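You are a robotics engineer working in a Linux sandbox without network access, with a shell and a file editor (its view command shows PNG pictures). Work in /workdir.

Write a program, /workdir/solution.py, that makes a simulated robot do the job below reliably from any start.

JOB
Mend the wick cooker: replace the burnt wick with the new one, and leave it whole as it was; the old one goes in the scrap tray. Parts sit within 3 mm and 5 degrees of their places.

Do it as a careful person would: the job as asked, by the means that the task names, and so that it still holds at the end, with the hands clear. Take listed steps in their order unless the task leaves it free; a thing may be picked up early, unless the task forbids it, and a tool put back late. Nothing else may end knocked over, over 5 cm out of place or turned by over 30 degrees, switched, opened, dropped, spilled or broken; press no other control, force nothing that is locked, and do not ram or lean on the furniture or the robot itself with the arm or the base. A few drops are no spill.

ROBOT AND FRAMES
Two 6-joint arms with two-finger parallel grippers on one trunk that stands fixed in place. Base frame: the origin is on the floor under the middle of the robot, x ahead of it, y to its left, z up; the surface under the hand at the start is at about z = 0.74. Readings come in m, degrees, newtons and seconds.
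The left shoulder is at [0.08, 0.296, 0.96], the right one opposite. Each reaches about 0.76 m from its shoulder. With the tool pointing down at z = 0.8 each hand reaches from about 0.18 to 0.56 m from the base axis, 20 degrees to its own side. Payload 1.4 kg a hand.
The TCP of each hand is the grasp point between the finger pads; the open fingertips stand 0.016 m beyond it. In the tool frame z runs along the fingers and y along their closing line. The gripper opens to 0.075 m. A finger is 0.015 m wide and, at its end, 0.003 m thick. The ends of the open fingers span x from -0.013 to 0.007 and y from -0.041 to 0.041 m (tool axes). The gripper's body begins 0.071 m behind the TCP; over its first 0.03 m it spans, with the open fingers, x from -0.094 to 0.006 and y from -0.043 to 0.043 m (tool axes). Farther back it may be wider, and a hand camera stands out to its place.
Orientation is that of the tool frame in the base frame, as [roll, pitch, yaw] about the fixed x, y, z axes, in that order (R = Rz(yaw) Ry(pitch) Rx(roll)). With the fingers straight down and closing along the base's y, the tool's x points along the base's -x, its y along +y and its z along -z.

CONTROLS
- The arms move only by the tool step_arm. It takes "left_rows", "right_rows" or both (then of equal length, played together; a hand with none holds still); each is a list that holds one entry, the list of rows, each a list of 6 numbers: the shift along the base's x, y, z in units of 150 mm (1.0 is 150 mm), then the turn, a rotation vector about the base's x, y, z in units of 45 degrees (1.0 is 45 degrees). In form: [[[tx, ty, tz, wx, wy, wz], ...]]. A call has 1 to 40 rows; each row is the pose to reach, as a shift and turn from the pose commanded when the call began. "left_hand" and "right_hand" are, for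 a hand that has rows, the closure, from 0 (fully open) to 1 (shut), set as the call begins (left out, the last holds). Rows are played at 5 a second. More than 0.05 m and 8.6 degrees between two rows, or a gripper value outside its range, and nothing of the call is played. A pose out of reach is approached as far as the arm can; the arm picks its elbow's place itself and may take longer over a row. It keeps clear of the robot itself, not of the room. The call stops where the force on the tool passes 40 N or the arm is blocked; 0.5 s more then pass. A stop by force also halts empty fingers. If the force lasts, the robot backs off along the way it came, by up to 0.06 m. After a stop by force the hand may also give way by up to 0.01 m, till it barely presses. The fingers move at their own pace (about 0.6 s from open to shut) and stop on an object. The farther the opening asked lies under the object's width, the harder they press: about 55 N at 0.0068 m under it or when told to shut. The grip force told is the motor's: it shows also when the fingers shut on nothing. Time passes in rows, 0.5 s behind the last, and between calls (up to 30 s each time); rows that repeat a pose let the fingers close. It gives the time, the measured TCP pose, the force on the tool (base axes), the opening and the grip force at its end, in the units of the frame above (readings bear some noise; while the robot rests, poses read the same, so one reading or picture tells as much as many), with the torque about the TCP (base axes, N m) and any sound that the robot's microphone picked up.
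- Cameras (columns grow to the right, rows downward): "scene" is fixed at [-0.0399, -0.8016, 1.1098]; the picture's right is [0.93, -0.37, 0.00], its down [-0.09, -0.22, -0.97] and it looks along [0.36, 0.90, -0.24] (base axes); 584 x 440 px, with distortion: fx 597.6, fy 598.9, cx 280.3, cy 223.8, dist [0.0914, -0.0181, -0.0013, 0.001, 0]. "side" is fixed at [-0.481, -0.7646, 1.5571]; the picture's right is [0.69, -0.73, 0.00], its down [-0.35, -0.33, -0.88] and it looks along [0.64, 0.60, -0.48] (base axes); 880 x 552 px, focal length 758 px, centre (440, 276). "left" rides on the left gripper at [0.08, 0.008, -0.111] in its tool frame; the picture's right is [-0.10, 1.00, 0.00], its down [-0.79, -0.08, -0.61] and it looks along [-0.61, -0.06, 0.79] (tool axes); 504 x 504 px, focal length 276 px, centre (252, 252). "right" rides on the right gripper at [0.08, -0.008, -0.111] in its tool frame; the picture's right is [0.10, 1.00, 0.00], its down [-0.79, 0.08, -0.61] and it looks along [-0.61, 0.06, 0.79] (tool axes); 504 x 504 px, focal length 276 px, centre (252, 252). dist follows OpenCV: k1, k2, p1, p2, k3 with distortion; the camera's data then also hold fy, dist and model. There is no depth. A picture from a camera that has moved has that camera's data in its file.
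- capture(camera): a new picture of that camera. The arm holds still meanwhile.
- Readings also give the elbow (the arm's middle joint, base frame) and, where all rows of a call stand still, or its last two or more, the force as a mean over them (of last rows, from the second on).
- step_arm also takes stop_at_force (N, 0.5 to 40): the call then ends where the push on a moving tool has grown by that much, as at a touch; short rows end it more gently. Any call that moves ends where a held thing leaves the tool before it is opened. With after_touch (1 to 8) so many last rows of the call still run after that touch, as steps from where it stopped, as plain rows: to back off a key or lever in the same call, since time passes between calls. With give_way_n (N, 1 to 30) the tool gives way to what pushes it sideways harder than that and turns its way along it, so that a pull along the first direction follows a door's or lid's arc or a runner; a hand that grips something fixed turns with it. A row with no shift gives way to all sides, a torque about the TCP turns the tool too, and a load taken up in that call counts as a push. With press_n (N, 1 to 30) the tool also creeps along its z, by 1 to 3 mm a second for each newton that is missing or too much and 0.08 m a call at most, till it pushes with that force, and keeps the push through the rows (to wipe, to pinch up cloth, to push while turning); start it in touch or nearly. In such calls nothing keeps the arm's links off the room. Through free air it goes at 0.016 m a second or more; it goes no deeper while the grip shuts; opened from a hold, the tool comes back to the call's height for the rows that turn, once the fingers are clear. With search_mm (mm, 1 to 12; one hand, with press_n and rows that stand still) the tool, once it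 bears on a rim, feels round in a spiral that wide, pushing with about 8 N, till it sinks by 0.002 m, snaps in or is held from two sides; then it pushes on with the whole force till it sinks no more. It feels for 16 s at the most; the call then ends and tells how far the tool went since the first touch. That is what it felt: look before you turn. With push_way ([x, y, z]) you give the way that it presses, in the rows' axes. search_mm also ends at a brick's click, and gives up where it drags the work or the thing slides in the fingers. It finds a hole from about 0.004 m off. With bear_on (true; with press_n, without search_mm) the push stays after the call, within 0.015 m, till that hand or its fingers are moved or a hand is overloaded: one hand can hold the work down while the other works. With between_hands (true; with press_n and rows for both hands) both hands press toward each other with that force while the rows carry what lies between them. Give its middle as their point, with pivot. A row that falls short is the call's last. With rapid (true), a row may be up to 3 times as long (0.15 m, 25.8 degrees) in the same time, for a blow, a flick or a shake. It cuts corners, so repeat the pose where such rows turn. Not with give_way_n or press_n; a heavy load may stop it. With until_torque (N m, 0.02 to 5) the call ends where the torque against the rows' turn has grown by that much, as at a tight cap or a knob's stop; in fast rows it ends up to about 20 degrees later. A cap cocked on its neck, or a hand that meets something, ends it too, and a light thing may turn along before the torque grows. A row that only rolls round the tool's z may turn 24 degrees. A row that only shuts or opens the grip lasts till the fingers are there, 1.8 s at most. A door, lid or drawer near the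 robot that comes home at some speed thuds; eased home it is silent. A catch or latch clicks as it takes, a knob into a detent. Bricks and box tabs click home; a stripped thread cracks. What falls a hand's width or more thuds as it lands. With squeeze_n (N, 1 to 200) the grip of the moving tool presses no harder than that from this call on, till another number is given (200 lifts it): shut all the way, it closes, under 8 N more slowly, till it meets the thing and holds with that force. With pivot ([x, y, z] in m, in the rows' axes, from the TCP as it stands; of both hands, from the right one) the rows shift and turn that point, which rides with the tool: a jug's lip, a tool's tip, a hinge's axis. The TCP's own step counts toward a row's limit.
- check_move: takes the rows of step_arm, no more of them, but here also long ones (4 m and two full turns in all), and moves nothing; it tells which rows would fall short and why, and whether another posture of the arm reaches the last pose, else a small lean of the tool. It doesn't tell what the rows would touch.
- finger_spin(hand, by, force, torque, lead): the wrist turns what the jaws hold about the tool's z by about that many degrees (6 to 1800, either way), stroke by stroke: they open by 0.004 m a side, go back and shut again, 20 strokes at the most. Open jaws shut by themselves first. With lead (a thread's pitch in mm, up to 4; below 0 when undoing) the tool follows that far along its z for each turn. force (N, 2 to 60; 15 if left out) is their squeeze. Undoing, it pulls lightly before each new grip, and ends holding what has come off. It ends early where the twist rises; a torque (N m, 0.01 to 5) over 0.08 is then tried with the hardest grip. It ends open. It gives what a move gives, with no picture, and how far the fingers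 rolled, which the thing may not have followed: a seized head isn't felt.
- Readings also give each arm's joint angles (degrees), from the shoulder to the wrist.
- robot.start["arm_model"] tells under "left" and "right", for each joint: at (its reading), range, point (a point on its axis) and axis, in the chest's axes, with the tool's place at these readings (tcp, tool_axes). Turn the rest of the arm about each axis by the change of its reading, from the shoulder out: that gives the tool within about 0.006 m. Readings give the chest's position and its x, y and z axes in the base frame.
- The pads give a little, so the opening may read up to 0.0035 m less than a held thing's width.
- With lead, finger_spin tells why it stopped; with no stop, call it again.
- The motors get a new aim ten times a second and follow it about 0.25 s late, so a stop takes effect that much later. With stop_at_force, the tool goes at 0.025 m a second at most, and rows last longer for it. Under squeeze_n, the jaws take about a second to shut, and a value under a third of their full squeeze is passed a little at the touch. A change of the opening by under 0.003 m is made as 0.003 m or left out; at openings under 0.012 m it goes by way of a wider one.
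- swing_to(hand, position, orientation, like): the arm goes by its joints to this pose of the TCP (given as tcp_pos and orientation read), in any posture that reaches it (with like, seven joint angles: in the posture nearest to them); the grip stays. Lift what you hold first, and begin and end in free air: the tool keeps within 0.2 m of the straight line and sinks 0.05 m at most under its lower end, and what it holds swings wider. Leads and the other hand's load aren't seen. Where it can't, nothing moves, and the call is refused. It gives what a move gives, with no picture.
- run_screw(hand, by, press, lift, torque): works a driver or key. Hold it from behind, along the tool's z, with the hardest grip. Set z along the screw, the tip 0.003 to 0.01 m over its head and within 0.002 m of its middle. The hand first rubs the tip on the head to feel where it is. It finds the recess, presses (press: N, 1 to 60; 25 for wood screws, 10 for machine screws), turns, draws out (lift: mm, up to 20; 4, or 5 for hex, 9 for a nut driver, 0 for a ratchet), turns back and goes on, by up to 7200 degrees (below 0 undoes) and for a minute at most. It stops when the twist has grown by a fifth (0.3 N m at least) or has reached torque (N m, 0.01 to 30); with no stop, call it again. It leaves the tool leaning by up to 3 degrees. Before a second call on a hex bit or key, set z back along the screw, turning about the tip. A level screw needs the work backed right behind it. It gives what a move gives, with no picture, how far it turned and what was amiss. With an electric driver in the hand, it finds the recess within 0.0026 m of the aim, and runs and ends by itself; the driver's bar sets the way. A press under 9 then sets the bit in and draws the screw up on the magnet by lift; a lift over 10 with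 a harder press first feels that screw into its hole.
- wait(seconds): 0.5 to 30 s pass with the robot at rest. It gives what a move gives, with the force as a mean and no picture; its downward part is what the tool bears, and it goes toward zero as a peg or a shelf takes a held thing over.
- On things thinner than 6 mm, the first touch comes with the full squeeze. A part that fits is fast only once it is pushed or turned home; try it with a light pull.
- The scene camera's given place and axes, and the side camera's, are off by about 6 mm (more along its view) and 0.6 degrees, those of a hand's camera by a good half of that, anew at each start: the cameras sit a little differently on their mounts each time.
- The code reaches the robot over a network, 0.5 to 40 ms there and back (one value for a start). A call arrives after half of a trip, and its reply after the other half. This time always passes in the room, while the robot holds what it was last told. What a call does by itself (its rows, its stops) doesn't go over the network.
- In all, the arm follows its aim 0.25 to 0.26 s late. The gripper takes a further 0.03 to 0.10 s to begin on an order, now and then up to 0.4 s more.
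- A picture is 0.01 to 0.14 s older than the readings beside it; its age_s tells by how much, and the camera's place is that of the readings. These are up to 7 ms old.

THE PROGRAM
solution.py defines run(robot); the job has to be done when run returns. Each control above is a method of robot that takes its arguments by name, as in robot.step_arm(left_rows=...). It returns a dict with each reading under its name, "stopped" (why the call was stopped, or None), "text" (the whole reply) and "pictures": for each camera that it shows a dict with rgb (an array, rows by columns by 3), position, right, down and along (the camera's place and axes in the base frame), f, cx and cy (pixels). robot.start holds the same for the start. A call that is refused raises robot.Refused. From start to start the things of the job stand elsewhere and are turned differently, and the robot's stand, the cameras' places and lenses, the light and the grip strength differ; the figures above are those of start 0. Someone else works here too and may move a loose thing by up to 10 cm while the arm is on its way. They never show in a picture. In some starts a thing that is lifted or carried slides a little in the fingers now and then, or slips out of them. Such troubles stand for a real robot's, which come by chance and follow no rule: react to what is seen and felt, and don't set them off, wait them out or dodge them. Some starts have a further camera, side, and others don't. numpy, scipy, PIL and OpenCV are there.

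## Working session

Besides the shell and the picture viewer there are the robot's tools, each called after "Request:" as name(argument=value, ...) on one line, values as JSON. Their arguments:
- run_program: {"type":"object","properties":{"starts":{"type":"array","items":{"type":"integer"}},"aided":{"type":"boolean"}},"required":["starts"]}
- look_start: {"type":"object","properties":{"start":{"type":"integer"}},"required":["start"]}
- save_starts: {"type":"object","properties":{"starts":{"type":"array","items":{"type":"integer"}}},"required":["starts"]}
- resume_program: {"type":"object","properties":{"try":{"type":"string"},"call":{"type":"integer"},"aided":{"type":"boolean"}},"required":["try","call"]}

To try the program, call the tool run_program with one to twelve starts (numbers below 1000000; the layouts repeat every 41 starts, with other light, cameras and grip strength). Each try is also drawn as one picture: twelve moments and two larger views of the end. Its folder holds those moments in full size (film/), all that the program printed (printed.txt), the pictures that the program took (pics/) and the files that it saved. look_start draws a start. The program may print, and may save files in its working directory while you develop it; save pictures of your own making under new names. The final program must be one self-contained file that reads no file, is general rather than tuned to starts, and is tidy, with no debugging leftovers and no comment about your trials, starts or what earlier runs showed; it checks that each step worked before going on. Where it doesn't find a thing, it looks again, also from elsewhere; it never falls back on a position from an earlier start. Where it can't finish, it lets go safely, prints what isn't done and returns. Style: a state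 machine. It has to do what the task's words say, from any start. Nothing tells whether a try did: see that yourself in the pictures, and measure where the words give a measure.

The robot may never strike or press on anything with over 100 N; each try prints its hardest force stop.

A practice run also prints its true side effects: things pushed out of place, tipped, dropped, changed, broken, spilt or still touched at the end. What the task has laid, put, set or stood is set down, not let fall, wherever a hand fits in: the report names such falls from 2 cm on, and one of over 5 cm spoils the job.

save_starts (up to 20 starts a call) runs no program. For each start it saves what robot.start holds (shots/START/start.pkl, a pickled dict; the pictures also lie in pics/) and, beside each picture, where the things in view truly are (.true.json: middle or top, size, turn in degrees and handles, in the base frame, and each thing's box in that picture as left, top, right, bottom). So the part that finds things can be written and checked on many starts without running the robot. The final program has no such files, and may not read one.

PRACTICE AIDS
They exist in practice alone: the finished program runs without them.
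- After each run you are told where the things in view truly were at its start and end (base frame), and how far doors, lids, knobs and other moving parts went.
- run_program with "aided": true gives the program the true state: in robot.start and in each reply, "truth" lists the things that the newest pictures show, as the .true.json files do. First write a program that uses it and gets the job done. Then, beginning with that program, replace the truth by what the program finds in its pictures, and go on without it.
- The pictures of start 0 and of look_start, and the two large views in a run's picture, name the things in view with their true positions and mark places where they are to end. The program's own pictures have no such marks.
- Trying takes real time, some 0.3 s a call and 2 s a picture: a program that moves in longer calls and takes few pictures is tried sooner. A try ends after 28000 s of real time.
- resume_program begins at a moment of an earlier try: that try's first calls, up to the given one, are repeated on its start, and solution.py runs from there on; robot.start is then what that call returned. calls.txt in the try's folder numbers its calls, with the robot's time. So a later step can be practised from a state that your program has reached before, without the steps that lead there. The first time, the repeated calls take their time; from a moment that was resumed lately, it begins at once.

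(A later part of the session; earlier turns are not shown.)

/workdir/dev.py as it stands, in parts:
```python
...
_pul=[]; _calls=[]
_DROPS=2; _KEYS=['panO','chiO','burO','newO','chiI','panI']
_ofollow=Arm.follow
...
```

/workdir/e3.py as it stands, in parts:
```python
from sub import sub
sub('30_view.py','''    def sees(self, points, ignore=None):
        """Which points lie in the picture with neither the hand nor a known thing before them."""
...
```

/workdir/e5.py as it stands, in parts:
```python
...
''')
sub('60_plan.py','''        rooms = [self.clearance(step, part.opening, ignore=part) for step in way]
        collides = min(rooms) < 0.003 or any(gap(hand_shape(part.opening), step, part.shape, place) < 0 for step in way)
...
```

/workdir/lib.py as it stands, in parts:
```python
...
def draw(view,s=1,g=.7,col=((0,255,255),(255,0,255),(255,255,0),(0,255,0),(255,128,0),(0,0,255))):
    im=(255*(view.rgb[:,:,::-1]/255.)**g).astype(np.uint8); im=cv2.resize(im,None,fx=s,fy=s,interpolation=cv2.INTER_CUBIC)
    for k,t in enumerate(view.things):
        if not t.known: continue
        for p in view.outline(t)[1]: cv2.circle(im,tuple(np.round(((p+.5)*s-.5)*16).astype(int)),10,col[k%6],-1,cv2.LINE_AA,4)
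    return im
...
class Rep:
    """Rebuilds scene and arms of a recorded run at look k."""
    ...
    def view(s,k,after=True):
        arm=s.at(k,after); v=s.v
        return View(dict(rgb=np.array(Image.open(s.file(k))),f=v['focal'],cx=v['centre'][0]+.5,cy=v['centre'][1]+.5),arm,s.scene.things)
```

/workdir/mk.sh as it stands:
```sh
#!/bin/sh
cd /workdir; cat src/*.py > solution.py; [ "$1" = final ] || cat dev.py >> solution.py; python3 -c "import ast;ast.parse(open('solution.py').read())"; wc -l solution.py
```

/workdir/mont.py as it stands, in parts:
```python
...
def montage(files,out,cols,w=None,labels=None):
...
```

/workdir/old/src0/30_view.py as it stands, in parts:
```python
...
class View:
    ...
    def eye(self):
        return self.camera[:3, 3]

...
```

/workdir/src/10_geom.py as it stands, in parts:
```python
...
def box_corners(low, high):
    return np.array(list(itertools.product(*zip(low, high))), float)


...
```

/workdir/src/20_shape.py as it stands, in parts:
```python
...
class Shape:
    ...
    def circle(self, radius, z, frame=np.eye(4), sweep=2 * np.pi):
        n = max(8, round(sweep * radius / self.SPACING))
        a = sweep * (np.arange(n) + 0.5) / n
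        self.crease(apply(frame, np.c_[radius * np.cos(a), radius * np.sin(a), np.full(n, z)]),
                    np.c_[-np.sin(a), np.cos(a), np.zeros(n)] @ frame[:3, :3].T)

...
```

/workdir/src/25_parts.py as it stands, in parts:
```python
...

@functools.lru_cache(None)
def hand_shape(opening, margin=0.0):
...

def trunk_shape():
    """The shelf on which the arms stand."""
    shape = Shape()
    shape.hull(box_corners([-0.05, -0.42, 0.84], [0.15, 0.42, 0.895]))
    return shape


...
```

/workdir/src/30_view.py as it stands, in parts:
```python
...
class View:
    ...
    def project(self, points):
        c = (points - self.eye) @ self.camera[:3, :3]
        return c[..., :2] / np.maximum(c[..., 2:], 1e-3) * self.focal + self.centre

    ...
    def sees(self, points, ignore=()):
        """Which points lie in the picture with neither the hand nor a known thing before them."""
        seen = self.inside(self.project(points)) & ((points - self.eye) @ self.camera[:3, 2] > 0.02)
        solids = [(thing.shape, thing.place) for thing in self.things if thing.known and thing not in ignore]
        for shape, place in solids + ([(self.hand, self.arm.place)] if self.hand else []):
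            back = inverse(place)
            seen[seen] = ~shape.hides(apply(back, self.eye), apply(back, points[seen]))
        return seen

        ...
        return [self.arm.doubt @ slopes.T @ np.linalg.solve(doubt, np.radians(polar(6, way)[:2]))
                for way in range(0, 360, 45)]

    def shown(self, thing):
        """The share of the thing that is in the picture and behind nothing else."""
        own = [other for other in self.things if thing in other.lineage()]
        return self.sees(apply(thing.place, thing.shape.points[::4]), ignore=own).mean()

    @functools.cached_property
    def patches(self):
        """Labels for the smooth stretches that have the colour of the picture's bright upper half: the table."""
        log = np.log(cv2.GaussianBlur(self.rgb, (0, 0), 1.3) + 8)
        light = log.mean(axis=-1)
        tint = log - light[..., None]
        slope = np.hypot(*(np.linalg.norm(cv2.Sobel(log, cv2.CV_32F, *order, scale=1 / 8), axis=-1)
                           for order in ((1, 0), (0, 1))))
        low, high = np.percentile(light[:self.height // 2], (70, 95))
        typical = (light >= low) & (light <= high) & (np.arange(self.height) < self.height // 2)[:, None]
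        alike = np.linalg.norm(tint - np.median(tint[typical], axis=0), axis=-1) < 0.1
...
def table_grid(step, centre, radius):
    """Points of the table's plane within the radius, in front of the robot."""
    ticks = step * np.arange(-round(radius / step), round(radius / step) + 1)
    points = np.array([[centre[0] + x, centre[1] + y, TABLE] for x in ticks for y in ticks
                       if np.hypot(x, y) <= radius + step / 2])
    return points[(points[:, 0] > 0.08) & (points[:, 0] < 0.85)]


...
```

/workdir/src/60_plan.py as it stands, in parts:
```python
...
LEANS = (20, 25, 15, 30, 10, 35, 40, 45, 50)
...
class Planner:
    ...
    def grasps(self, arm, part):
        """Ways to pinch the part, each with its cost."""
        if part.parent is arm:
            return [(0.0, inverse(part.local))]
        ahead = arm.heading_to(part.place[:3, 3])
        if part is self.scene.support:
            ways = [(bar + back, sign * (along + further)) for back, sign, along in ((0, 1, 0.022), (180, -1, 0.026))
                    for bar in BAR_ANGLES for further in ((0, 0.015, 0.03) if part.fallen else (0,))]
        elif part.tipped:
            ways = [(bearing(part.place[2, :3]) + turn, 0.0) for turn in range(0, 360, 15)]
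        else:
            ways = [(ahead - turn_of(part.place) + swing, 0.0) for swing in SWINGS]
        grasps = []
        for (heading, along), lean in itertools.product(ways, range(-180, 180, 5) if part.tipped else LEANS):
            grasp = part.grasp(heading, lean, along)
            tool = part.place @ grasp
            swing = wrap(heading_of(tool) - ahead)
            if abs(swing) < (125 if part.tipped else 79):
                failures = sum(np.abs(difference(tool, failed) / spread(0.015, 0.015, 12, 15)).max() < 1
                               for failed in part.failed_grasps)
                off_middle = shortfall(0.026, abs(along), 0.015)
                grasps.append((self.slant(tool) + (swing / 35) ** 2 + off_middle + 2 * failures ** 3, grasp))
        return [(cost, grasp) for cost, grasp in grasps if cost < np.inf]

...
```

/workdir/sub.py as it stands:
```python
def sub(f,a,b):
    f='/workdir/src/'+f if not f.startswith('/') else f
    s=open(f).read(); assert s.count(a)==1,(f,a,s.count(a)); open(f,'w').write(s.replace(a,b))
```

```bash
cd /workdir && cat sub.py lib.py ev.sh t18.py t25.py t20.py; ls runs | tail -20
```

```text
def sub(f,a,b):
    f='/workdir/src/'+f if not f.startswith('/') else f
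    s=open(f).read(); assert s.count(a)==1,(f,a,s.count(a)); open(f,'w').write(s.replace(a,b))
import glob,pickle,json,time,sys
for _f in sorted(glob.glob('/workdir/src/*.py')): exec(compile(open(_f).read(),_f,'exec'))
from mont import montage,crop
np.set_printoptions(suppress=True,precision=2,linewidth=180)
K=np.repeat([1e3,57.3],3)
class Fake:
    def __init__(s,n): s.start=pickle.load(open(f'/workdir/shots/{n}/start.pkl','rb'))
    def capture(s,camera): return s.start
def truth(s):
    T={}
    for f in glob.glob(f'/workdir/shots/{s}/pics/*.true.json'):
        for t in json.load(open(f))['things']: T[t['name']]=t
    return T
def draw(view,s=1,g=.7,col=((0,255,255),(255,0,255),(255,255,0),(0,255,0),(255,128,0),(0,0,255))):
    im=(255*(view.rgb[:,:,::-1]/255.)**g).astype(np.uint8); im=cv2.resize(im,None,fx=s,fy=s,interpolation=cv2.INTER_CUBIC)
    for k,t in enumerate(view.things):
        if not t.known: continue
        for p in view.outline(t)[1]: cv2.circle(im,tuple(np.round(((p+.5)*s-.5)*16).astype(int)),10,col[k%6],-1,cv2.LINE_AA,4)
    return im
from PIL import Image
class Rep:
    """Rebuilds scene and arms of a recorded run at look k."""
    def __init__(s,run):
        s.dir=glob.glob(f'/workdir/runs/{run}*')[0]; s.rec=pickle.load(open(s.dir+'/rec.pkl','rb')); s.start=s.rec['start']
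        s.hands=Hands(s); s.scene=s.hands.scene; s.planner=s.hands.planner; s.scene.table.bare=s.rec['bare']
        s.pics=sorted(glob.glob(s.dir+'/pics/*.png'))
    def at(s,k,after=True):
        for j in range(k+1):
            v=s.rec['views'][j]; arm=s.hands.arms[v['side']=='right']
            arm.reading,arm.doubt,arm.mount,arm.opening=v['reading'],v['doubt'],v['mount'],v['opening']
            off,snap=v['after'] if (after or j<k) and 'after' in v and j>3 else (v['offsets'],v['things'])
            arm.calibrate(off)
        names={t.name:t for t in s.scene.things}; names.update({'arm_left':s.hands.arms[0],'arm_right':s.hands.arms[1],None:None})
        for n,p,l in snap:
            if n in names: names[n].parent,names[n].local=names[p],l
        for t in s.scene.things: t.last_seen=v.get('last',{}).get(t.name); t.fallen=t.name in v.get('fallen',())
        for a in s.hands.arms: a.load=next((p for p in s.scene.parts if p.parent is a),None)
        s.arm=arm; s.v=v
        return arm
    def file(s,k):
        v=s.rec['views'][k]
        return [p for p in s.pics if not p.split('/')[-1].startswith('000_')][k]
    def view(s,k,after=True):
        arm=s.at(k,after); v=s.v
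        return View(dict(rgb=np.array(Image.open(s.file(k))),f=v['focal'],cx=v['centre'][0]+.5,cy=v['centre'][1]+.5),arm,s.scene.things)
#!/bin/sh
# ev.sh run from to : condensed events
awk -v a=$2 -v b=$3 '{n=substr($1,2)+0; if(n>=a&&n<=b)print}' runs/$1*/log.txt | grep -v "follow\|settle\|pulse\|TEXT\|== recover\|fit cooker q[^|]*$" | sed -E 's/ off \[.*//; s/^\[([0-9]*) [0-9]*s\]/\1/; s/ d\[[^]]*\]//g; s/fit cooker[^|]*\|/fit/; s/\.[0-9]([] ])/\1/g; s/ +/ /g' | awk '/LOOK/{if(l)print l; l=$0; next} /fit/&&l{sub(/^[0-9]+ /,""); l=l " :" $0; next} {if(l)print l; l=""; print} END{if(l)print l}' | cut -c1-${4:-170}
from lib import *
# t18.py run:part:k,k ...   finds the lost part in recorded views
ims=[];lab=[]
for a in sys.argv[1:]:
    run,name,ks=a.split(':'); r=Rep(run); part=getattr(r.scene,name)
    ks=list(map(int,ks.split(',')))
    last=None
    for k in range(ks[0],-1,-1):
        r.at(k,False)
        if part.known: last=part.place; break
    for k in ks:
        v=r.view(k,False); part.parent,part.local=None,None; part.fallen=True; part.last_seen=r.v.get('last',{}).get(part.name,last)
        t=time.time(); ok=r.scene.find(v,part)
        print(run,k,ok,f'{time.time()-t:.0f}s',*((f'q{v.match(part):.2f}',part.place[:3,3]*1e3,f'tilt{tilt_of(part.place):.0f} ov{r.scene.overlap(part,part.place)*1e3:.0f}',getattr(part.parent,'name',None)) if ok else ()),flush=True)
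        ims.append(draw(v,2,.55)); lab.append(f'{run[9:]} {k}')
montage(ims,'v/a.png',min(4,len(ims)),min(1680//min(4,len(ims)),600),lab)
from lib import *
run,k,name=sys.argv[1].split(':')
r=Rep(run); r.at(int(k)); pl=r.planner; sc=r.scene; p=getattr(sc,name); p.fallen=True; p.put(p.place,sc.bearer(p,p.place))
print(p.place[:3,3]*1e3,'axis',bearing(p.place[:3,2]),tilt_of(p.place),p.parent)
for arm in r.hands.arms:
    rows=[]
    for c,g in sorted(pl.grasps(arm,p),key=lambda o:o[0]):
        T=p.place@g; q=arm.joints(T); q2=q is not None and arm.joints(shifted(T,.06*UP),q)
        rooms=[round(pl.clearance(shifted(T,z*UP),p.opening,ignore=p)*1e3) for z in(0,.01,.03,.06)]
        own=[round(gap(hand_shape(p.opening),shifted(T,z*UP),p.shape,p.place)*1e3) for z in(0,.01,.03,.06)]
        rows.append((-min(min(rooms),min(own)+3) if q is not None else 99,f'{arm.side} c{c:.1f} head{heading_of(T):.0f} lean{lean_of(T):.0f} roll{90-angle_between(T[:3,1],UP):.0f} glean{lean_of(g):.0f} elbow{None if q is None else round(np.degrees(q[2]))} {q2 is not None} {rooms} {own} {pl.effort(arm,p,p.place,g,p.parent is sc.cooker):.1f}'))
    print(len(rows),*[s for _,s in sorted(rows,key=lambda r:r[0])[:9]],sep='\n')
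from dry import *
# dry continuation from a recorded look: t20.py run k
for a in sys.argv[1:]:
    run,k,*name=a.split(':'); r=Rep(run); k=int(k); LOG.clear(); t0=time.time()
    if name:
        import lib; part=getattr(r.scene,name[0]); r.at(k-1); last=r.v['last'][part.name] if not part.known else part.place
        v=r.view(k,False); part.parent,part.local=None,None; part.fallen=True; part.last_seen=last; r.scene.find(v,part)
    else: r.at(k)
    r.Refused=KeyError; j=Job(r); j.hands,j.scene,j.planner=r.hands,r.scene,r.planner
    for arm in r.hands.arms: arm.mount=arm.mount if arm.mount is not None else r.hands.arms[0].mount
    SC[0]=r.scene; JOB[0]=j; j.prepare=j.restart=j.decide
    ow=Planner.way_out
    def wo(s,arm):
        p=ow(s,arm)
        if p: LOG.append('(out '+' '.join(f'{s.clearance(arm.chain.forward(q)[0],arm.opening,arm.load)*1e3:.0f}' for q in [arm.q]+p)+')')
        return p
    Planner.way_out=wo
    msg=go(j); Planner.way_out=ow
    print(a,all(map(r.scene.is_home,r.scene.parts)),f'{time.time()-t0:.0f}s',' '.join([l for l,_ in itertools.groupby(LOG) if '(' in l or 'NONE' in l][:8]),len(LOG),dict(collections.Counter(m[:42] for m in msg)))
018_start278
018_start280
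018_start281
018_start282
018_start283
018_start284
018_start286
019_start282
019_start287
019_start288
019_start289
019_start290
019_start291
019_start292
019_start293
020_start0
020_start282
020_start8
021_start282
021_start8
```

```bash
cd /workdir && cat dry.py; cat t27.py; tail -30 runs/019_start287/log.txt | cut -c1-220
```

```text
# offline dry run of the state machine: ideal arms and eyes. dry.py seed0 seed1 [mode]
from sim import *
import io,contextlib
LOG=[]
def follow(a,path):
    for q in path:
        if a.load:
            P=a.chain.forward(q)[0]@a.load.local; sc=SC[0]; b=sc.bearer(a.load,P)
            low=apply(P,a.load.shape.cloud)[:,2].min()-TABLE
            floor=TRAY_FLOOR if b is sc.tray else a.load.seat if b is sc.cooker and np.linalg.norm((P-sc.cooker.place)[:2,3])<.004 else 0
            if low<floor-.0005 and low<apply(a.load.place,a.load.shape.cloud)[:,2].min()-TABLE: return
        setq(a,q)
Arm.follow=follow
Arm.pulse=lambda a,ch:follow(a,[a.q+ch])
def grip(a,o,force=200,rows=5): a.opening=o if o>0 else (a.load or JOB[0].part).width
Arm.grip=grip
Arm.anchor=lambda a:None
Scene.look=lambda s,a:None
Scene.refit=lambda s,v,f:True
Scene.refit_load=lambda s,v:True
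TableMap.add=lambda *a:None
def search(h,t):
    t.put(t.last_seen,h.scene.bearer(t,t.last_seen))
Hands.search=search
op=Planner.plan
def plan(pl,part,home,**k):
    t=time.time(); p=op(pl,part,home,**k)
    if p is None: LOG.append(f'{part.name[:3]}:NONE')
    else:
        T=(part.place if part.parent is not p.arm else p.place)@p.grasp
        LOG.append(f"{part.name[:3]}{'<' if part.parent is not p.arm else '>'}{p.arm.side[0]}"+(f"{getattr(p.parent,'name','tab')[:3]}" if part.parent is p.arm else '')+(f"(l{lean_of(T):.0f},t{tilt_of(p.place):.0f},c{p.cost:.0f})" if part.fallen or part.tipped or p.cost>6 else '')+('' if time.time()-t<15 else f'[{time.time()-t:.0f}s]'))
    return p
Planner.plan=plan
SC=[None];JOB=[None]
def job(s):
    h=setup(s); R=Fake(s); R.Refused=KeyError; j=Job(R); j.hands,j.scene,j.planner=h,h.scene,h.planner
    SC[0]=h.scene; JOB[0]=j; j.prepare=j.decide; j.restart=j.decide
    for a in h.arms: h.rest(a)
    return j
def go(j):
    out=io.StringIO()
    with contextlib.redirect_stdout(out): j.run()
    return [l[:70] for l in out.getvalue().splitlines() if not l.startswith('The cooker has')]
def case(seed,name=None,tilt=90):
    LOG.clear(); j=job(seed%41); sc=j.scene; rng=np.random.default_rng(seed); what=''
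    if name:
        part=getattr(sc,name); seq=[sc.support,sc.chimney,sc.burnt]
        for p in seq[:min(3,[*seq,sc.fresh].index(part))]:
            pl=op(j.planner,p,sc.tray if p is sc.burnt else None); p.put(pl.place,pl.parent)
        part.parent,part.local=None,None
        for _ in range(1000):
            r=part.rests([float(tilt)]); r=r[rng.integers(len(r))]
            spot=sc.cooker.place[:3,3]+polar(rng.uniform(.1,.25),rng.uniform(0,360)); P=shifted(r,spot)
            if sc.table.bare[sc.table.cells(spot)] and sc.table.room()[sc.table.cells(spot)]>.03 and all(gap(part.shape,P,o.shape,o.place)>.002 for o in sc.standing()) and sc.bearer(part,P) is None: break
        part.put(P,None); part.fallen=True; LOG.clear()
        what=f'at{np.round(spot[:2]*1e3).astype(int)} axis{wrap(bearing(P[:3,2])-min(j.hands.arms,key=lambda a:a.distance_to(spot)).heading_to(spot)):.0f} gap{min(gap(part.shape,P,o.shape,o.place) for o in sc.standing() if o is not part)*1e3:.0f}'
    return j,what
if __name__=='__main__':
  for seed in eval(sys.argv[1]):
    t0=time.time(); j,what=case(seed,*sys.argv[2:]); sc=j.scene
    msg=go(j); ok=all(map(sc.is_home,sc.parts))
    print(seed,'OK' if ok else 'FAIL',f'{time.time()-t0:.0f}s',what,' '.join([l for l,_ in itertools.groupby(LOG) if '(' in l or 'NONE' in l][:8]),len(LOG),dict(collections.Counter(m[:42] for m in msg if 'Not done' not in m)) or '',flush=True)
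from lib import *
for d in sorted(glob.glob('runs/01[46789]*')):
    rec=pickle.load(open(d+'/rec.pkl','rb')); stops=[(n,rep['stopped'][:34]) for n,k,rep,h in rec['calls'] if rep.get('stopped')]
    s=''
    for side in('left','right'):
        P=[p for p in rec['pulses'] if p[0]==side]
        if len(P)<3: continue
        W=np.degrees([p[1] for p in P]); G=np.degrees([p[2] for p in P]); z=np.abs(W)<.04
        m=[G[z[:,j],j].mean() if z[:,j].any() else 0 for j in range(6)]
        s+=f' {side[0]}{len(P):3d} '+' '.join(f'{x*10:3.0f}' for x in m[1:4])
    print(d[5:].replace('start',''),s,[(n,t[15:20]) for n,t in stops] or '')
[387 1838s]   follow r 7 err [-0.4 -1.5 -0.7] jerr [-1.0 -0.7 2.3 1.5 -0.5 -1.5] run [25.1 0.4 0.2 -0.1 0.2 -0.2]
[388 1838s] LOOK 150 right [189.7 -76.3 1029.3]
[388 1838s]    nofit  []
[389 1848s]   follow r 26 err [0.4 -4.3 3.4] jerr [-2.6 -1.2 -6.4 -3.2 6.5 4.7] run [-104.9 0.1 -0.2 -0.1 0.1 0.1]
[390 1854s]   follow l 22 err [-1.3 0.3 -0.0] jerr [0.6 -3.5 3.7 -1.4 -1.3 0.4] run [88.5 6.4 0.3 -0.6 7.1 54.0]
[391 1854s] LOOK 151 left [255.0 96.7 998.3]
[391 1854s]    fit cooker q0.79 d[-0.3 -0.3 -0.0 0.0 -0.0 0.0] at[355.3 187.7] -120.3 off [-1.1 0.5 -0.3 1.2 -2.7 0.7]
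[391 1854s]    nofit  []
[392 1870s]   follow l 22 err [-1.1 0.0 0.9] jerr [-1.2 -1.2 -1.0 2.2 0.2 -2.0] run [-88.6 -5.2 -1.8 0.9 -7.8 -54.5]
[393 1876s]   follow r 22 err [0.1 1.2 1.1] jerr [-0.3 4.6 -9.4 6.4 -3.5 0.1] run [88.8 32.2 -27.8 -2.2 -17.6 -57.1]
[394 1876s] LOOK 152 right [355.4 0.0 982.8]
[394 1876s]    fit cooker q0.67 d[-0.2 -0.1 0.0 0.0 -0.0 -0.0] at[355.1 187.6] -120.4 off [0.0 0.6 -1.5 2.5 1.2 0.7]
[394 1876s]    nofit  []
[395 1892s]   follow r 22 err [-0.8 0.0 1.2] jerr [-0.9 1.4 -4.3 5.2 -0.3 -3.4] run [-88.5 -32.8 29.2 1.7 17.2 56.5]
[396 1897s]   follow l 18 err [0.6 -1.0 -1.7] jerr [-0.0 -0.5 4.2 -6.2 -2.2 0.3] run [70.2 3.6 3.8 -1.4 -8.1 -53.0]
[397 1897s] LOOK 153 left [312.7 194.0 996.6]
[397 1897s]    fit cooker q0.79 d[0.2 -0.8 0.0 0.0 0.0 0.1] at[355.3 186.7] -120.2 off [-1.3 0.4 -0.2 0.7 -3.1 0.6]
[397 1897s]    fit burnt wick q0.58 at[178.2 -15.0] -0.0 z0 tilt0 off [-1.2 0.4 -0.2 0.7 -3.0 0.6]
[398 1913s]   follow l 18 err [2.2 -0.7 0.8] jerr [4.8 3.5 -5.1 2.6 1.6 4.6] run [-69.9 -3.4 -4.2 2.3 8.6 53.3]
[399 1920s]   follow r 28 err [1.9 -0.5 1.9] jerr [-4.4 0.6 -4.9 4.1 0.4 -1.2] run [113.3 -7.1 16.9 -8.0 0.2 1.0]
[400 1920s] LOOK 154 right [145.2 -92.1 986.6]
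[400 1920s]    nofit  []
[401 1925s]   follow r 15 err [0.5 -1.1 -0.4] jerr [-0.7 -0.8 2.1 -0.5 0.6 -3.8] run [2.7 40.4 -46.6 5.5 16.8 56.5]
[402 1925s] LOOK 155 right [215.0 94.9 981.3]
[402 1925s]    fit cooker q0.69 d[0.4 1.1 0.0 -0.0 0.0 -0.4] at[355.7 187.8] -120.7 off [0.1 1.0 -1.1 2.2 1.0 0.9]
[402 1925s]    nofit  []
[402 1925s] !!TROUBLE the burnt wick can't be found
[402 1925s] == recover left
[402 1925s] == recover right
[403 1943s]   follow r 28 err [1.6 1.1 -0.6] jerr [4.0 -0.2 1.6 -2.1 0.9 4.4] run [-115.5 -33.7 29.9 2.0 -16.9 -57.0]
```

```bash
cd /workdir && cat > e7.py <<'EOF'
from sub import sub
sub('25_parts.py','''def trunk_shape():
''','''@functools.cache
def trunk_shape():
''')
sub('25_parts.py','@functools.lru_cache(None)','@functools.cache')
sub('30_view.py','''        """Which points lie in the picture with neither the hand nor a known thing before them."""
''','''        """Which points lie in the picture with neither the robot nor a known thing before them."""
''')
sub('30_view.py','''        for shape, place in solids + ([(self.hand, self.arm.place)] if self.hand else []):
''','''        for shape, place in solids + ([(self.hand, self.arm.place), (trunk_shape(), np.eye(4))] if self.hand else []):
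''')
sub('30_view.py','''    """Points of the table's plane within the radius, in front of the robot."""''','''    """Points of the table's plane within the radius, where an arm might get at them."""''')
sub('30_view.py','''    return points[(points[:, 0] > 0.08) & (points[:, 0] < 0.85)]''','''    return points[(points[:, 0] > 0.08) & (np.hypot(points[:, 0] - 0.08, np.abs(points[:, 1]) - 0.3) < 0.72)]''')
EOF
python3 e7.py; cat > t30.py <<'EOF'
from lib import *
r=Rep('019_start287'); v=r.view(153)
sh=trunk_shape()
im=draw(v,2,.55)
c=box_corners([-0.05,-0.42,0.84],[0.15,0.42,0.895])
for z in (.84,.895):
    for p in v.project(np.array([[.15,y,z] for y in np.linspace(-.42,.42,200)])):
        cv2.circle(im,tuple(np.round(p*2).astype(int)),2,(0,0,255) if z>.85 else (255,0,0),-1)
ims=[im]
for k in (154,150):
    v=r.view(k); im=draw(v,2,.55)
    for z in (.84,.895):
        for p in v.project(np.array([[.15,y,z] for y in np.linspace(-.42,.42,200)])):
            cv2.circle(im,tuple(np.round(np.clip(p*2,-5000,5000)).astype(int)),2,(0,0,255) if z>.85 else (255,0,0),-1)
    ims.append(im)
montage(ims,'v/a.png',3,560,['153','154','150'])
EOF
python3 t30.py; python3 t25.py 019_start287:153:burnt
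```

```text
[178.23 -15.   740.03] axis -3.561584252143969 0.00946943898066589 None
63
left c7.4 head-129 lean50 roll-0 glean50 elbow133 True [-17, -14, -13, -11] [10, 10, 10, 21] inf
left c6.1 head-129 lean45 roll-0 glean45 elbow132 True [-20, -19, -17, -14] [10, 10, 9, 22] inf
left c4.9 head-129 lean40 roll-0 glean40 elbow131 True [-22, -24, -19, -15] [10, 10, 9, 24] inf
left c3.3 head-109 lean40 roll-0 glean40 elbow141 True [-25, -25, -24, -20] [10, 10, 9, 24] inf
left c4.4 head-109 lean45 roll-0 glean45 elbow145 True [-25, -25, -23, -19] [10, 10, 9, 22] inf
left c5.8 head-109 lean50 roll-0 glean50 elbow147 True [-24, -25, -21, -18] [10, 10, 10, 22] inf
left c1.8 head-109 lean30 roll-0 glean30 elbow134 True [-26, -26, -24, -22] [10, 10, 10, 22] inf
left c3.4 head-129 lean30 roll-0 glean30 elbow127 True [-26, -26, -22, -19] [10, 10, 10, 22] inf
left c0.0 head-69 lean20 roll-0 glean20 elbow128 True [-26, -27, -27, -27] [10, 10, 10, 24] inf
63
right c3.3 head-253 lean40 roll0 glean40 elbow148 True [-25, -25, -24, -20] [10, 10, 9, 25] inf
right c4.4 head-253 lean45 roll0 glean45 elbow151 True [-25, -25, -24, -19] [10, 10, 9, 22] inf
right c5.8 head-253 lean50 roll0 glean50 elbow154 True [-24, -25, -22, -18] [10, 10, 10, 22] inf
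right c1.8 head-253 lean30 roll0 glean30 elbow141 True [-26, -26, -25, -22] [10, 10, 10, 22] inf
right c3.5 head87 lean45 roll0 glean45 elbow159 True [-25, -26, -26, -26] [10, 10, 9, 21] inf
right c0.0 head67 lean20 roll0 glean20 elbow136 True [-27, -27, -27, -27] [10, 10, 10, 24] inf
right c0.1 head67 lean25 roll0 glean25 elbow141 True [-27, -26, -27, -27] [10, 9, 10, 23] inf
right c0.3 head67 lean15 roll0 glean15 elbow130 True [-27, -27, -26, -25] [10, 10, 10, 25] inf
right c0.3 head87 lean20 roll0 glean20 elbow135 True [-27, -27, -27, -27] [10, 10, 10, 24] inf
```

View /workdir/v/a.png

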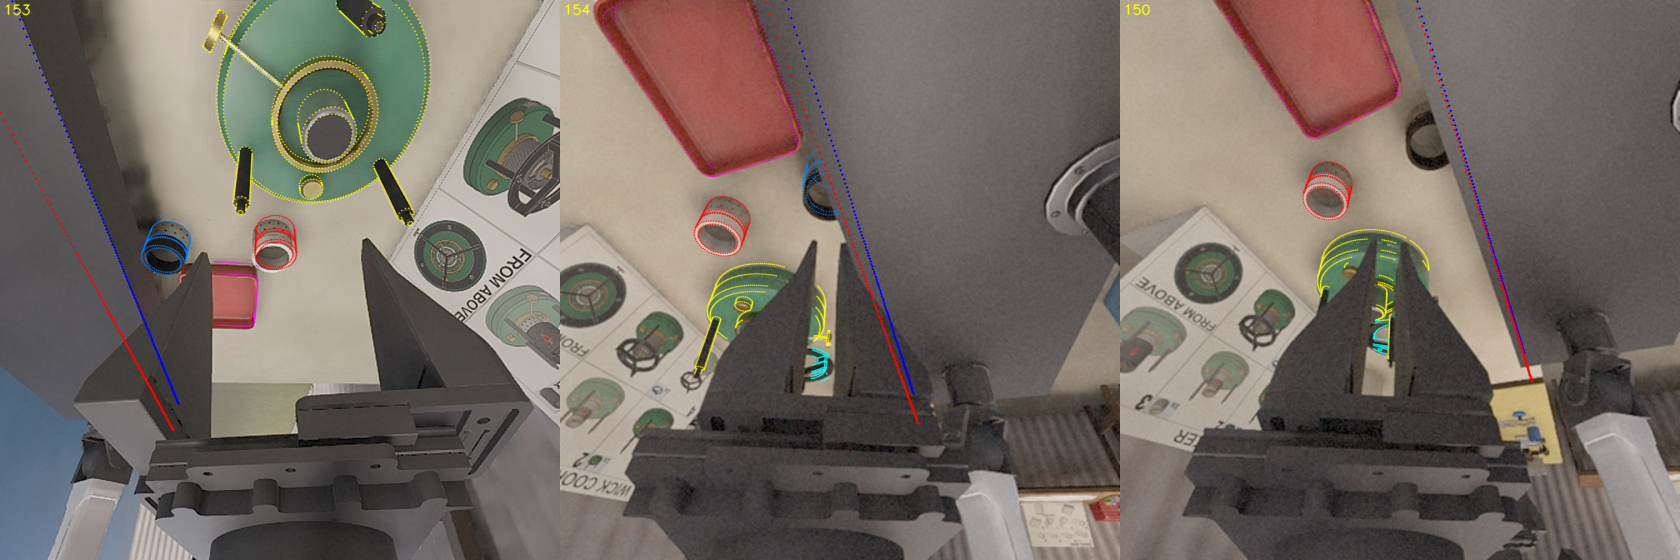

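```bash
cd /workdir && cat > e8.py <<'EOF'
from sub import sub
sub('60_plan.py','''        grasps = []
        for (heading, along), lean in itertools.product(ways, range(-180, 180, 5) if part.tipped else LEANS):
''','''        grasps, leans = [], range(-180, 180, 5) if part.fallen else LEANS
        for (heading, along), lean in itertools.product(ways, leans):
''')
EOF
python3 e8.py; python3 t25.py 019_start287:153:burnt | head -24 | cut -c1-130; grep -n "fallen" src/*.py | cut -c1-170
```

```text
[178.23 -15.   740.03] axis -3.561584252143969 0.00946943898066589 None
175
left c3.8 head-29 lean-30 roll-0 glean-30 elbow71 True [2, 5, 11, 4] [10, 10, 10, 28] 3.5
left c3.6 head-29 lean-25 roll-0 glean-25 elbow78 True [1, 10, 9, 4] [10, 10, 10, 28] 6.3
left c4.1 head-29 lean-35 roll-0 glean-35 elbow63 False [0, 4, 10, 5] [10, 10, 10, 28] inf
left c5.2 head-9 lean-25 roll-0 glean-25 elbow89 True [0, 7, 21, 15] [10, 10, 10, 28] 8.6
left c3.3 head-29 lean-20 roll-0 glean-20 elbow84 True [-2, 8, 8, 3] [10, 10, 10, 28] 30.3
left c4.9 head-9 lean-20 roll-0 glean-20 elbow94 True [-2, 8, 20, 15] [10, 10, 10, 28] 28.7
left c5.4 head-9 lean-30 roll-0 glean-30 elbow84 True [-2, 3, 19, 14] [10, 10, 10, 29] 34.6
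left c3.1 head-29 lean-15 roll-0 glean-15 elbow90 True [-5, 5, 4, 3] [10, 10, 10, 29] inf
left c4.7 head-9 lean-15 roll-0 glean-15 elbow98 True [-5, 5, 20, 16] [10, 10, 10, 30] inf
175
right c3.6 head27 lean-25 roll0 glean-25 elbow88 True [2, 6, 11, 5] [10, 10, 10, 29] 4.3
right c5.2 head7 lean-25 roll0 glean-25 elbow98 True [0, 6, 21, 15] [10, 10, 10, 28] 14.4
right c5.4 head7 lean-30 roll0 glean-30 elbow94 True [-1, 5, 19, 14] [10, 10, 10, 29] 17.9
right c3.3 head27 lean-20 roll0 glean-20 elbow94 True [-2, 7, 8, 4] [10, 10, 10, 29] 29.6
right c4.9 head7 lean-20 roll0 glean-20 elbow103 True [-2, 7, 21, 15] [10, 10, 10, 28] 28.7
right c3.8 head27 lean-30 roll0 glean-30 elbow82 True [-3, 3, 13, 5] [10, 10, 10, 28] inf
right c3.1 head47 lean-35 roll0 glean-35 elbow67 False [6, 4, 1, -4] [10, 10, 9, 28] inf
right c5.7 head7 lean-35 roll0 glean-35 elbow89 True [-4, 2, 14, 14] [10, 10, 10, 29] inf
right c2.8 head47 lean-30 roll0 glean-30 elbow75 False [4, 1, -1, -5] [10, 10, 10, 28] inf
src/25_parts.py:148:        self.last_seen, self.fallen, self.slack = None, False, 0.0
src/50_scene.py:94:            return not part.fallen
src/50_scene.py:102:        return {link: FALLEN if link.fallen else STANDING if link.parent is None else SEATED
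src/50_scene.py:131:        Only its stripe or its knob tells which way round a fallen tube lies, and its spokes how the chimney is turned."""
src/50_scene.py:136:            if part.fallen and part is not self.support:
src/50_scene.py:228:        """Where the part would be if it had fallen straight down from where it was last seen."""
src/50_scene.py:293:        part.fallen |= part.parent is not None or tilt_of(place) > 0.5 or abs(place[2, 3] - TABLE) > 0.001
src/60_plan.py:48:        least_elbow, least_room = (27, -0.003) if part.fallen else (36, 0.003)
src/60_plan.py:73:                    for bar in BAR_ANGLES for further in ((0, 0.015, 0.03) if part.fallen else (0,))]
src/60_plan.py:78:        grasps, leans = [], range(-180, 180, 5) if part.fallen else LEANS
src/70_skills.py:93:        """Looks for a thing all over the table. One that has fallen has to be seen from two sides."""
src/70_skills.py:94:        fallen = thing.fallen
src/70_skills.py:96:            thing.fallen = fallen
src/70_skills.py:97:            if self.scene.find(view, thing) and (not thing.fallen or self.confirm(thing, view.eye)):
src/70_skills.py:147:        arm.load, part.fallen = part, False
src/70_skills.py:209:        part.fallen = part.tipped
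src/70_skills.py:271:                arm.load, part.fallen = None, True
src/80_job.py:74:        askew = [other for other in order[::-1] if other.fallen and tilt_of(other.place) > 10 and not scene.is_home(other)]
src/80_job.py:97:            part.fallen = False
```

```bash
cd /workdir && python3 t20.py 019_start287:153; ./ev.sh 019_start288 0 2000 | grep -n -B8 -A3 "no clear way" | cut -c1-200 | head -60
```

```text
019_start287:153 True 8s bur<r(l-25,t0,c10) (out 14 9 10 15 20 25) 9 {}
186-335 LOOK 101 left [191 74 1031] :nofit []
187-338 LOOK 102 right [304 -390 1030] :nofit []
188-340 LOOK 103 right [314 -252 1030] :nofit []
189-342 LOOK 104 right [273 -151 1028] :nofit []
190-344 LOOK 105 right [190 -74 1033] :fit pan support q0.68 at[466 321] 5 z102 tilt48
191-347 LOOK 106 left [418 321 1022] :fit pan support q0.60 at[464 317] -116 z103 tilt48
192-347 plan pan support left cost 27 lean 15 swing 0 to table [485 520 740]
193-347 == pick left pan support 
194:347 !!TROUBLE the left hand has no clear way
195-347 plan pan support left cost 29 lean 15 swing 0 to table [485 520 740]
196-347 == pick left pan support 
197:347 !!TROUBLE the left hand has no clear way
198-347 plan pan support left cost 31 lean 25 swing -0 to table [485 520 740]
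199-347 == pick left pan support 
200-350 grip l 0.026 -> 0.0258
```

```bash
cd /workdir && ./ev.sh 019_start292 0 2000 | grep -n -B6 -A1 "has been moved" | cut -c1-200 | head -60
```

```text
73-113 == pick right burnt wick 
74-116 grip r 0.075 -> 0.0749
75-117 LOOK 40 right [398 93 820] :fit burnt wick q0.58 at[416 121] -34 z29 tilt91
76-119 LOOK 41 right [403 88 812] :fit burnt wick q0.54 at[414 119] -34 z29 tilt91
77-121 LOOK 42 right [402 86 773] :fit burnt wick q0.60 at[410 119] -30 z26 tilt87
78-127 LOOK 43 right [401 86 775] :fit burnt wick q0.57 at[409 126] -27 z25 tilt84
79:127 !!TROUBLE the burnt wick has been moved
80-128 plan burnt wick right cost 15 lean 45 swing -79 to table [455 -350 740]
81-128 == pick right burnt wick 
82-130 grip r 0.075 -> 0.0749
83-131 LOOK 44 right [419 88 828] :fit burnt wick q0.65 at[412 121] -34 z27 tilt92
84-133 LOOK 45 right [410 84 807] :fit burnt wick q0.60 at[400 79] 6 z29 tilt101
85:133 !!TROUBLE the burnt wick has been moved
86-134 plan burnt wick right cost 9 lean 30 swing 80 to table [540 -329 768]
--
97-148 == pick right burnt wick 
98-151 grip r 0.075 -> 0.0749
99-152 LOOK 51 right [393 85 824] :fit burnt wick q0.61 at[412 122] -51 z30 tilt91
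100-154 LOOK 52 right [398 90 813] :fit burnt wick q0.56 at[409 122] -51 z29 tilt91
101-156 LOOK 53 right [396 90 773] :fit burnt wick q0.63 at[407 120] -49 z27 tilt87
102-160 LOOK 54 right [396 87 777] :fit burnt wick q0.63 at[407 125] -47 z25 tilt83
103:160 !!TROUBLE the burnt wick has been moved
104-161 plan burnt wick right cost 16 lean 45 swing -79 to table [455 -350 740]
```

```bash
cd /workdir && ./ev.sh 019_start292 100 200 | cut -c1-170 | head -70; cat t23.py; python3 t23.py 019_start292:42,43,45,54
```

```text
100 LOOK 34 left [499 143 981] :nofit []
102 LOOK 35 left [499 346 978] :nofit []
105 LOOK 36 right [502 -156 978] :nofit []
108 LOOK 37 left [303 388 1029] :nofit []
110 LOOK 38 left [315 255 1031] :fit burnt wick q0.79 at[410 118] -36 z29 tilt90
113 LOOK 39 right [317 10 967] :fit burnt wick q0.68 at[412 126] -33 z26 tilt93
113 plan burnt wick right cost 28 lean 50 swing 79 to table [410 -365 740]
113 == pick right burnt wick 
116 grip r 0.075 -> 0.0749
117 LOOK 40 right [398 93 820] :fit burnt wick q0.58 at[416 121] -34 z29 tilt91
119 LOOK 41 right [403 88 812] :fit burnt wick q0.54 at[414 119] -34 z29 tilt91
121 LOOK 42 right [402 86 773] :fit burnt wick q0.60 at[410 119] -30 z26 tilt87
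127 LOOK 43 right [401 86 775] :fit burnt wick q0.57 at[409 126] -27 z25 tilt84
127 !!TROUBLE the burnt wick has been moved
128 plan burnt wick right cost 15 lean 45 swing -79 to table [455 -350 740]
128 == pick right burnt wick 
130 grip r 0.075 -> 0.0749
131 LOOK 44 right [419 88 828] :fit burnt wick q0.65 at[412 121] -34 z27 tilt92
133 LOOK 45 right [410 84 807] :fit burnt wick q0.60 at[400 79] 6 z29 tilt101
133 !!TROUBLE the burnt wick has been moved
134 plan burnt wick right cost 9 lean 30 swing 80 to table [540 -329 768]
134 == pick right burnt wick 
136 grip r 0.075 -> 0.0749
137 LOOK 46 right [404 104 826] :fit burnt wick q0.48 at[400 88] -1 z28 tilt97
139 LOOK 47 right [407 112 808] :nofit ['burnt wick'] [0.43, 0.43, 0.42, 0.39, 0.39, 0.39]
139 !!TROUBLE the burnt wick isn't where it was
140 == search burnt wick
141 LOOK 48 right [407 112 846] :nofit []
145 LOOK 49 left [324 123 1001] :fit burnt wick q0.65 at[409 118] -51 z26 tilt90
148 LOOK 50 right [336 37 981] :fit burnt wick q0.65 at[409 118] -50 z28 tilt92
148 plan burnt wick right cost 30 lean 50 swing 79 to table [410 -365 740]
148 == pick right burnt wick 
151 grip r 0.075 -> 0.0749
152 LOOK 51 right [393 85 824] :fit burnt wick q0.61 at[412 122] -51 z30 tilt91
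154 LOOK 52 right [398 90 813] :fit burnt wick q0.56 at[409 122] -51 z29 tilt91
156 LOOK 53 right [396 90 773] :fit burnt wick q0.63 at[407 120] -49 z27 tilt87
160 LOOK 54 right [396 87 777] :fit burnt wick q0.63 at[407 125] -47 z25 tilt83
160 !!TROUBLE the burnt wick has been moved
161 plan burnt wick right cost 16 lean 45 swing -79 to table [455 -350 740]
161 == pick right burnt wick 
163 grip r 0.075 -> 0.0749
164 LOOK 55 right [383 97 829] :fit burnt wick q0.69 at[409 123] -51 z29 tilt90
166 LOOK 56 right [384 95 811] :fit burnt wick q0.62 at[409 122] -51 z29 tilt90
169 LOOK 57 right [395 91 774] :fit burnt wick q0.84 at[410 123] -51 z28 tilt89
170 grip r 0 -> 0.0547
171 LOOK 58 right [395 91 774] :fit burnt wick q0.85 z28 tilt89.4
174 LOOK 59 right [396 92 811] :fit burnt wick q0.75 z65 tilt89.5
176 LOOK 60 right [401 103 830] :fit burnt wick q0.83 z84 tilt90.3
176 plan burnt wick right cost 11 lean 45 swing -79 to table [455 -350 740]
176 == set_down right 
181 LOOK 61 right [457 -357 812] :fit burnt wick q0.90 z37 tilt0.1
185 LOOK 62 right [454 -355 776] :fit burnt wick q0.82 z2 tilt0.1
186 grip r 0.075 -> 0.0749
188 LOOK 63 right [455 -355 827] :fit burnt wick q0.91 at[452 -348] 137.0
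188 plan burnt wick right cost 0 lean 20 swing -0 to scrap tray [385 -122 744]
188 == pick right burnt wick 
192 grip r 0.075 -> 0.0749
193 LOOK 64 right [446 -348 829] :fit burnt wick q0.75 at[460 -348] 137.0
195 LOOK 65 right [457 -348 816] :fit burnt wick q0.75 at[460 -348] 137.0
197 LOOK 66 right [456 -347 777] :fit burnt wick q0.73 at[461 -348] 137.0
198 grip r 0 -> 0.0551
199 LOOK 67 right [458 -348 777] :fit burnt wick q0.64 z0 tilt0.2
from lib import *
ims=[];lab=[]
for a in sys.argv[1:]:
    run,ks=a.split(':'); r=Rep(run)
    for k in ks.split(','):
        v=r.view(int(k.rstrip('b')),not k.endswith('b')); ims.append(draw(v,2,.6)); lab.append(f'{run[9:]} {k}')
n=min(4,len(ims)); montage(ims,'v/a.png',n,min(1680//n,600),lab)
```

View /workdir/v/a.png

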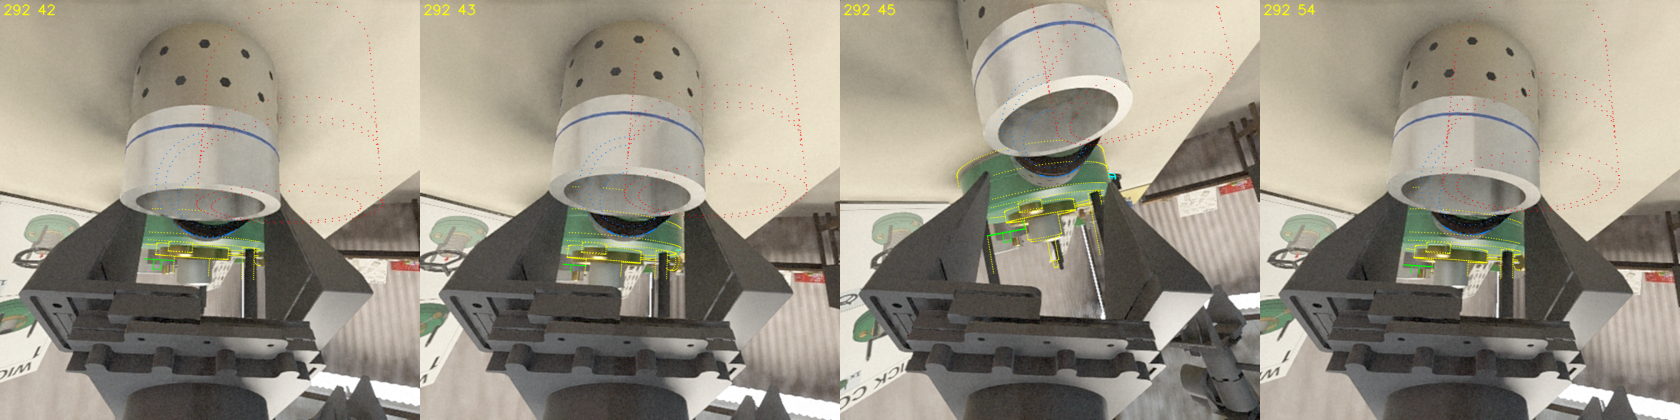

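```bash
cd /workdir && sed -i 's/^_DROPS=2/_DROPS=0/' dev.py && ./mk.sh && (python3 dry.py "range(0,41,5)" | cut -c1-100)
```

```text
2245 solution.py
0 OK 3s   12 
5 OK 3s   12 
10 OK 4s   12 
15 OK 3s   12 
20 OK 3s   12 
25 OK 4s   12 
30 OK 5s   14 
35 OK 4s   12 
40 OK 4s   12 
```

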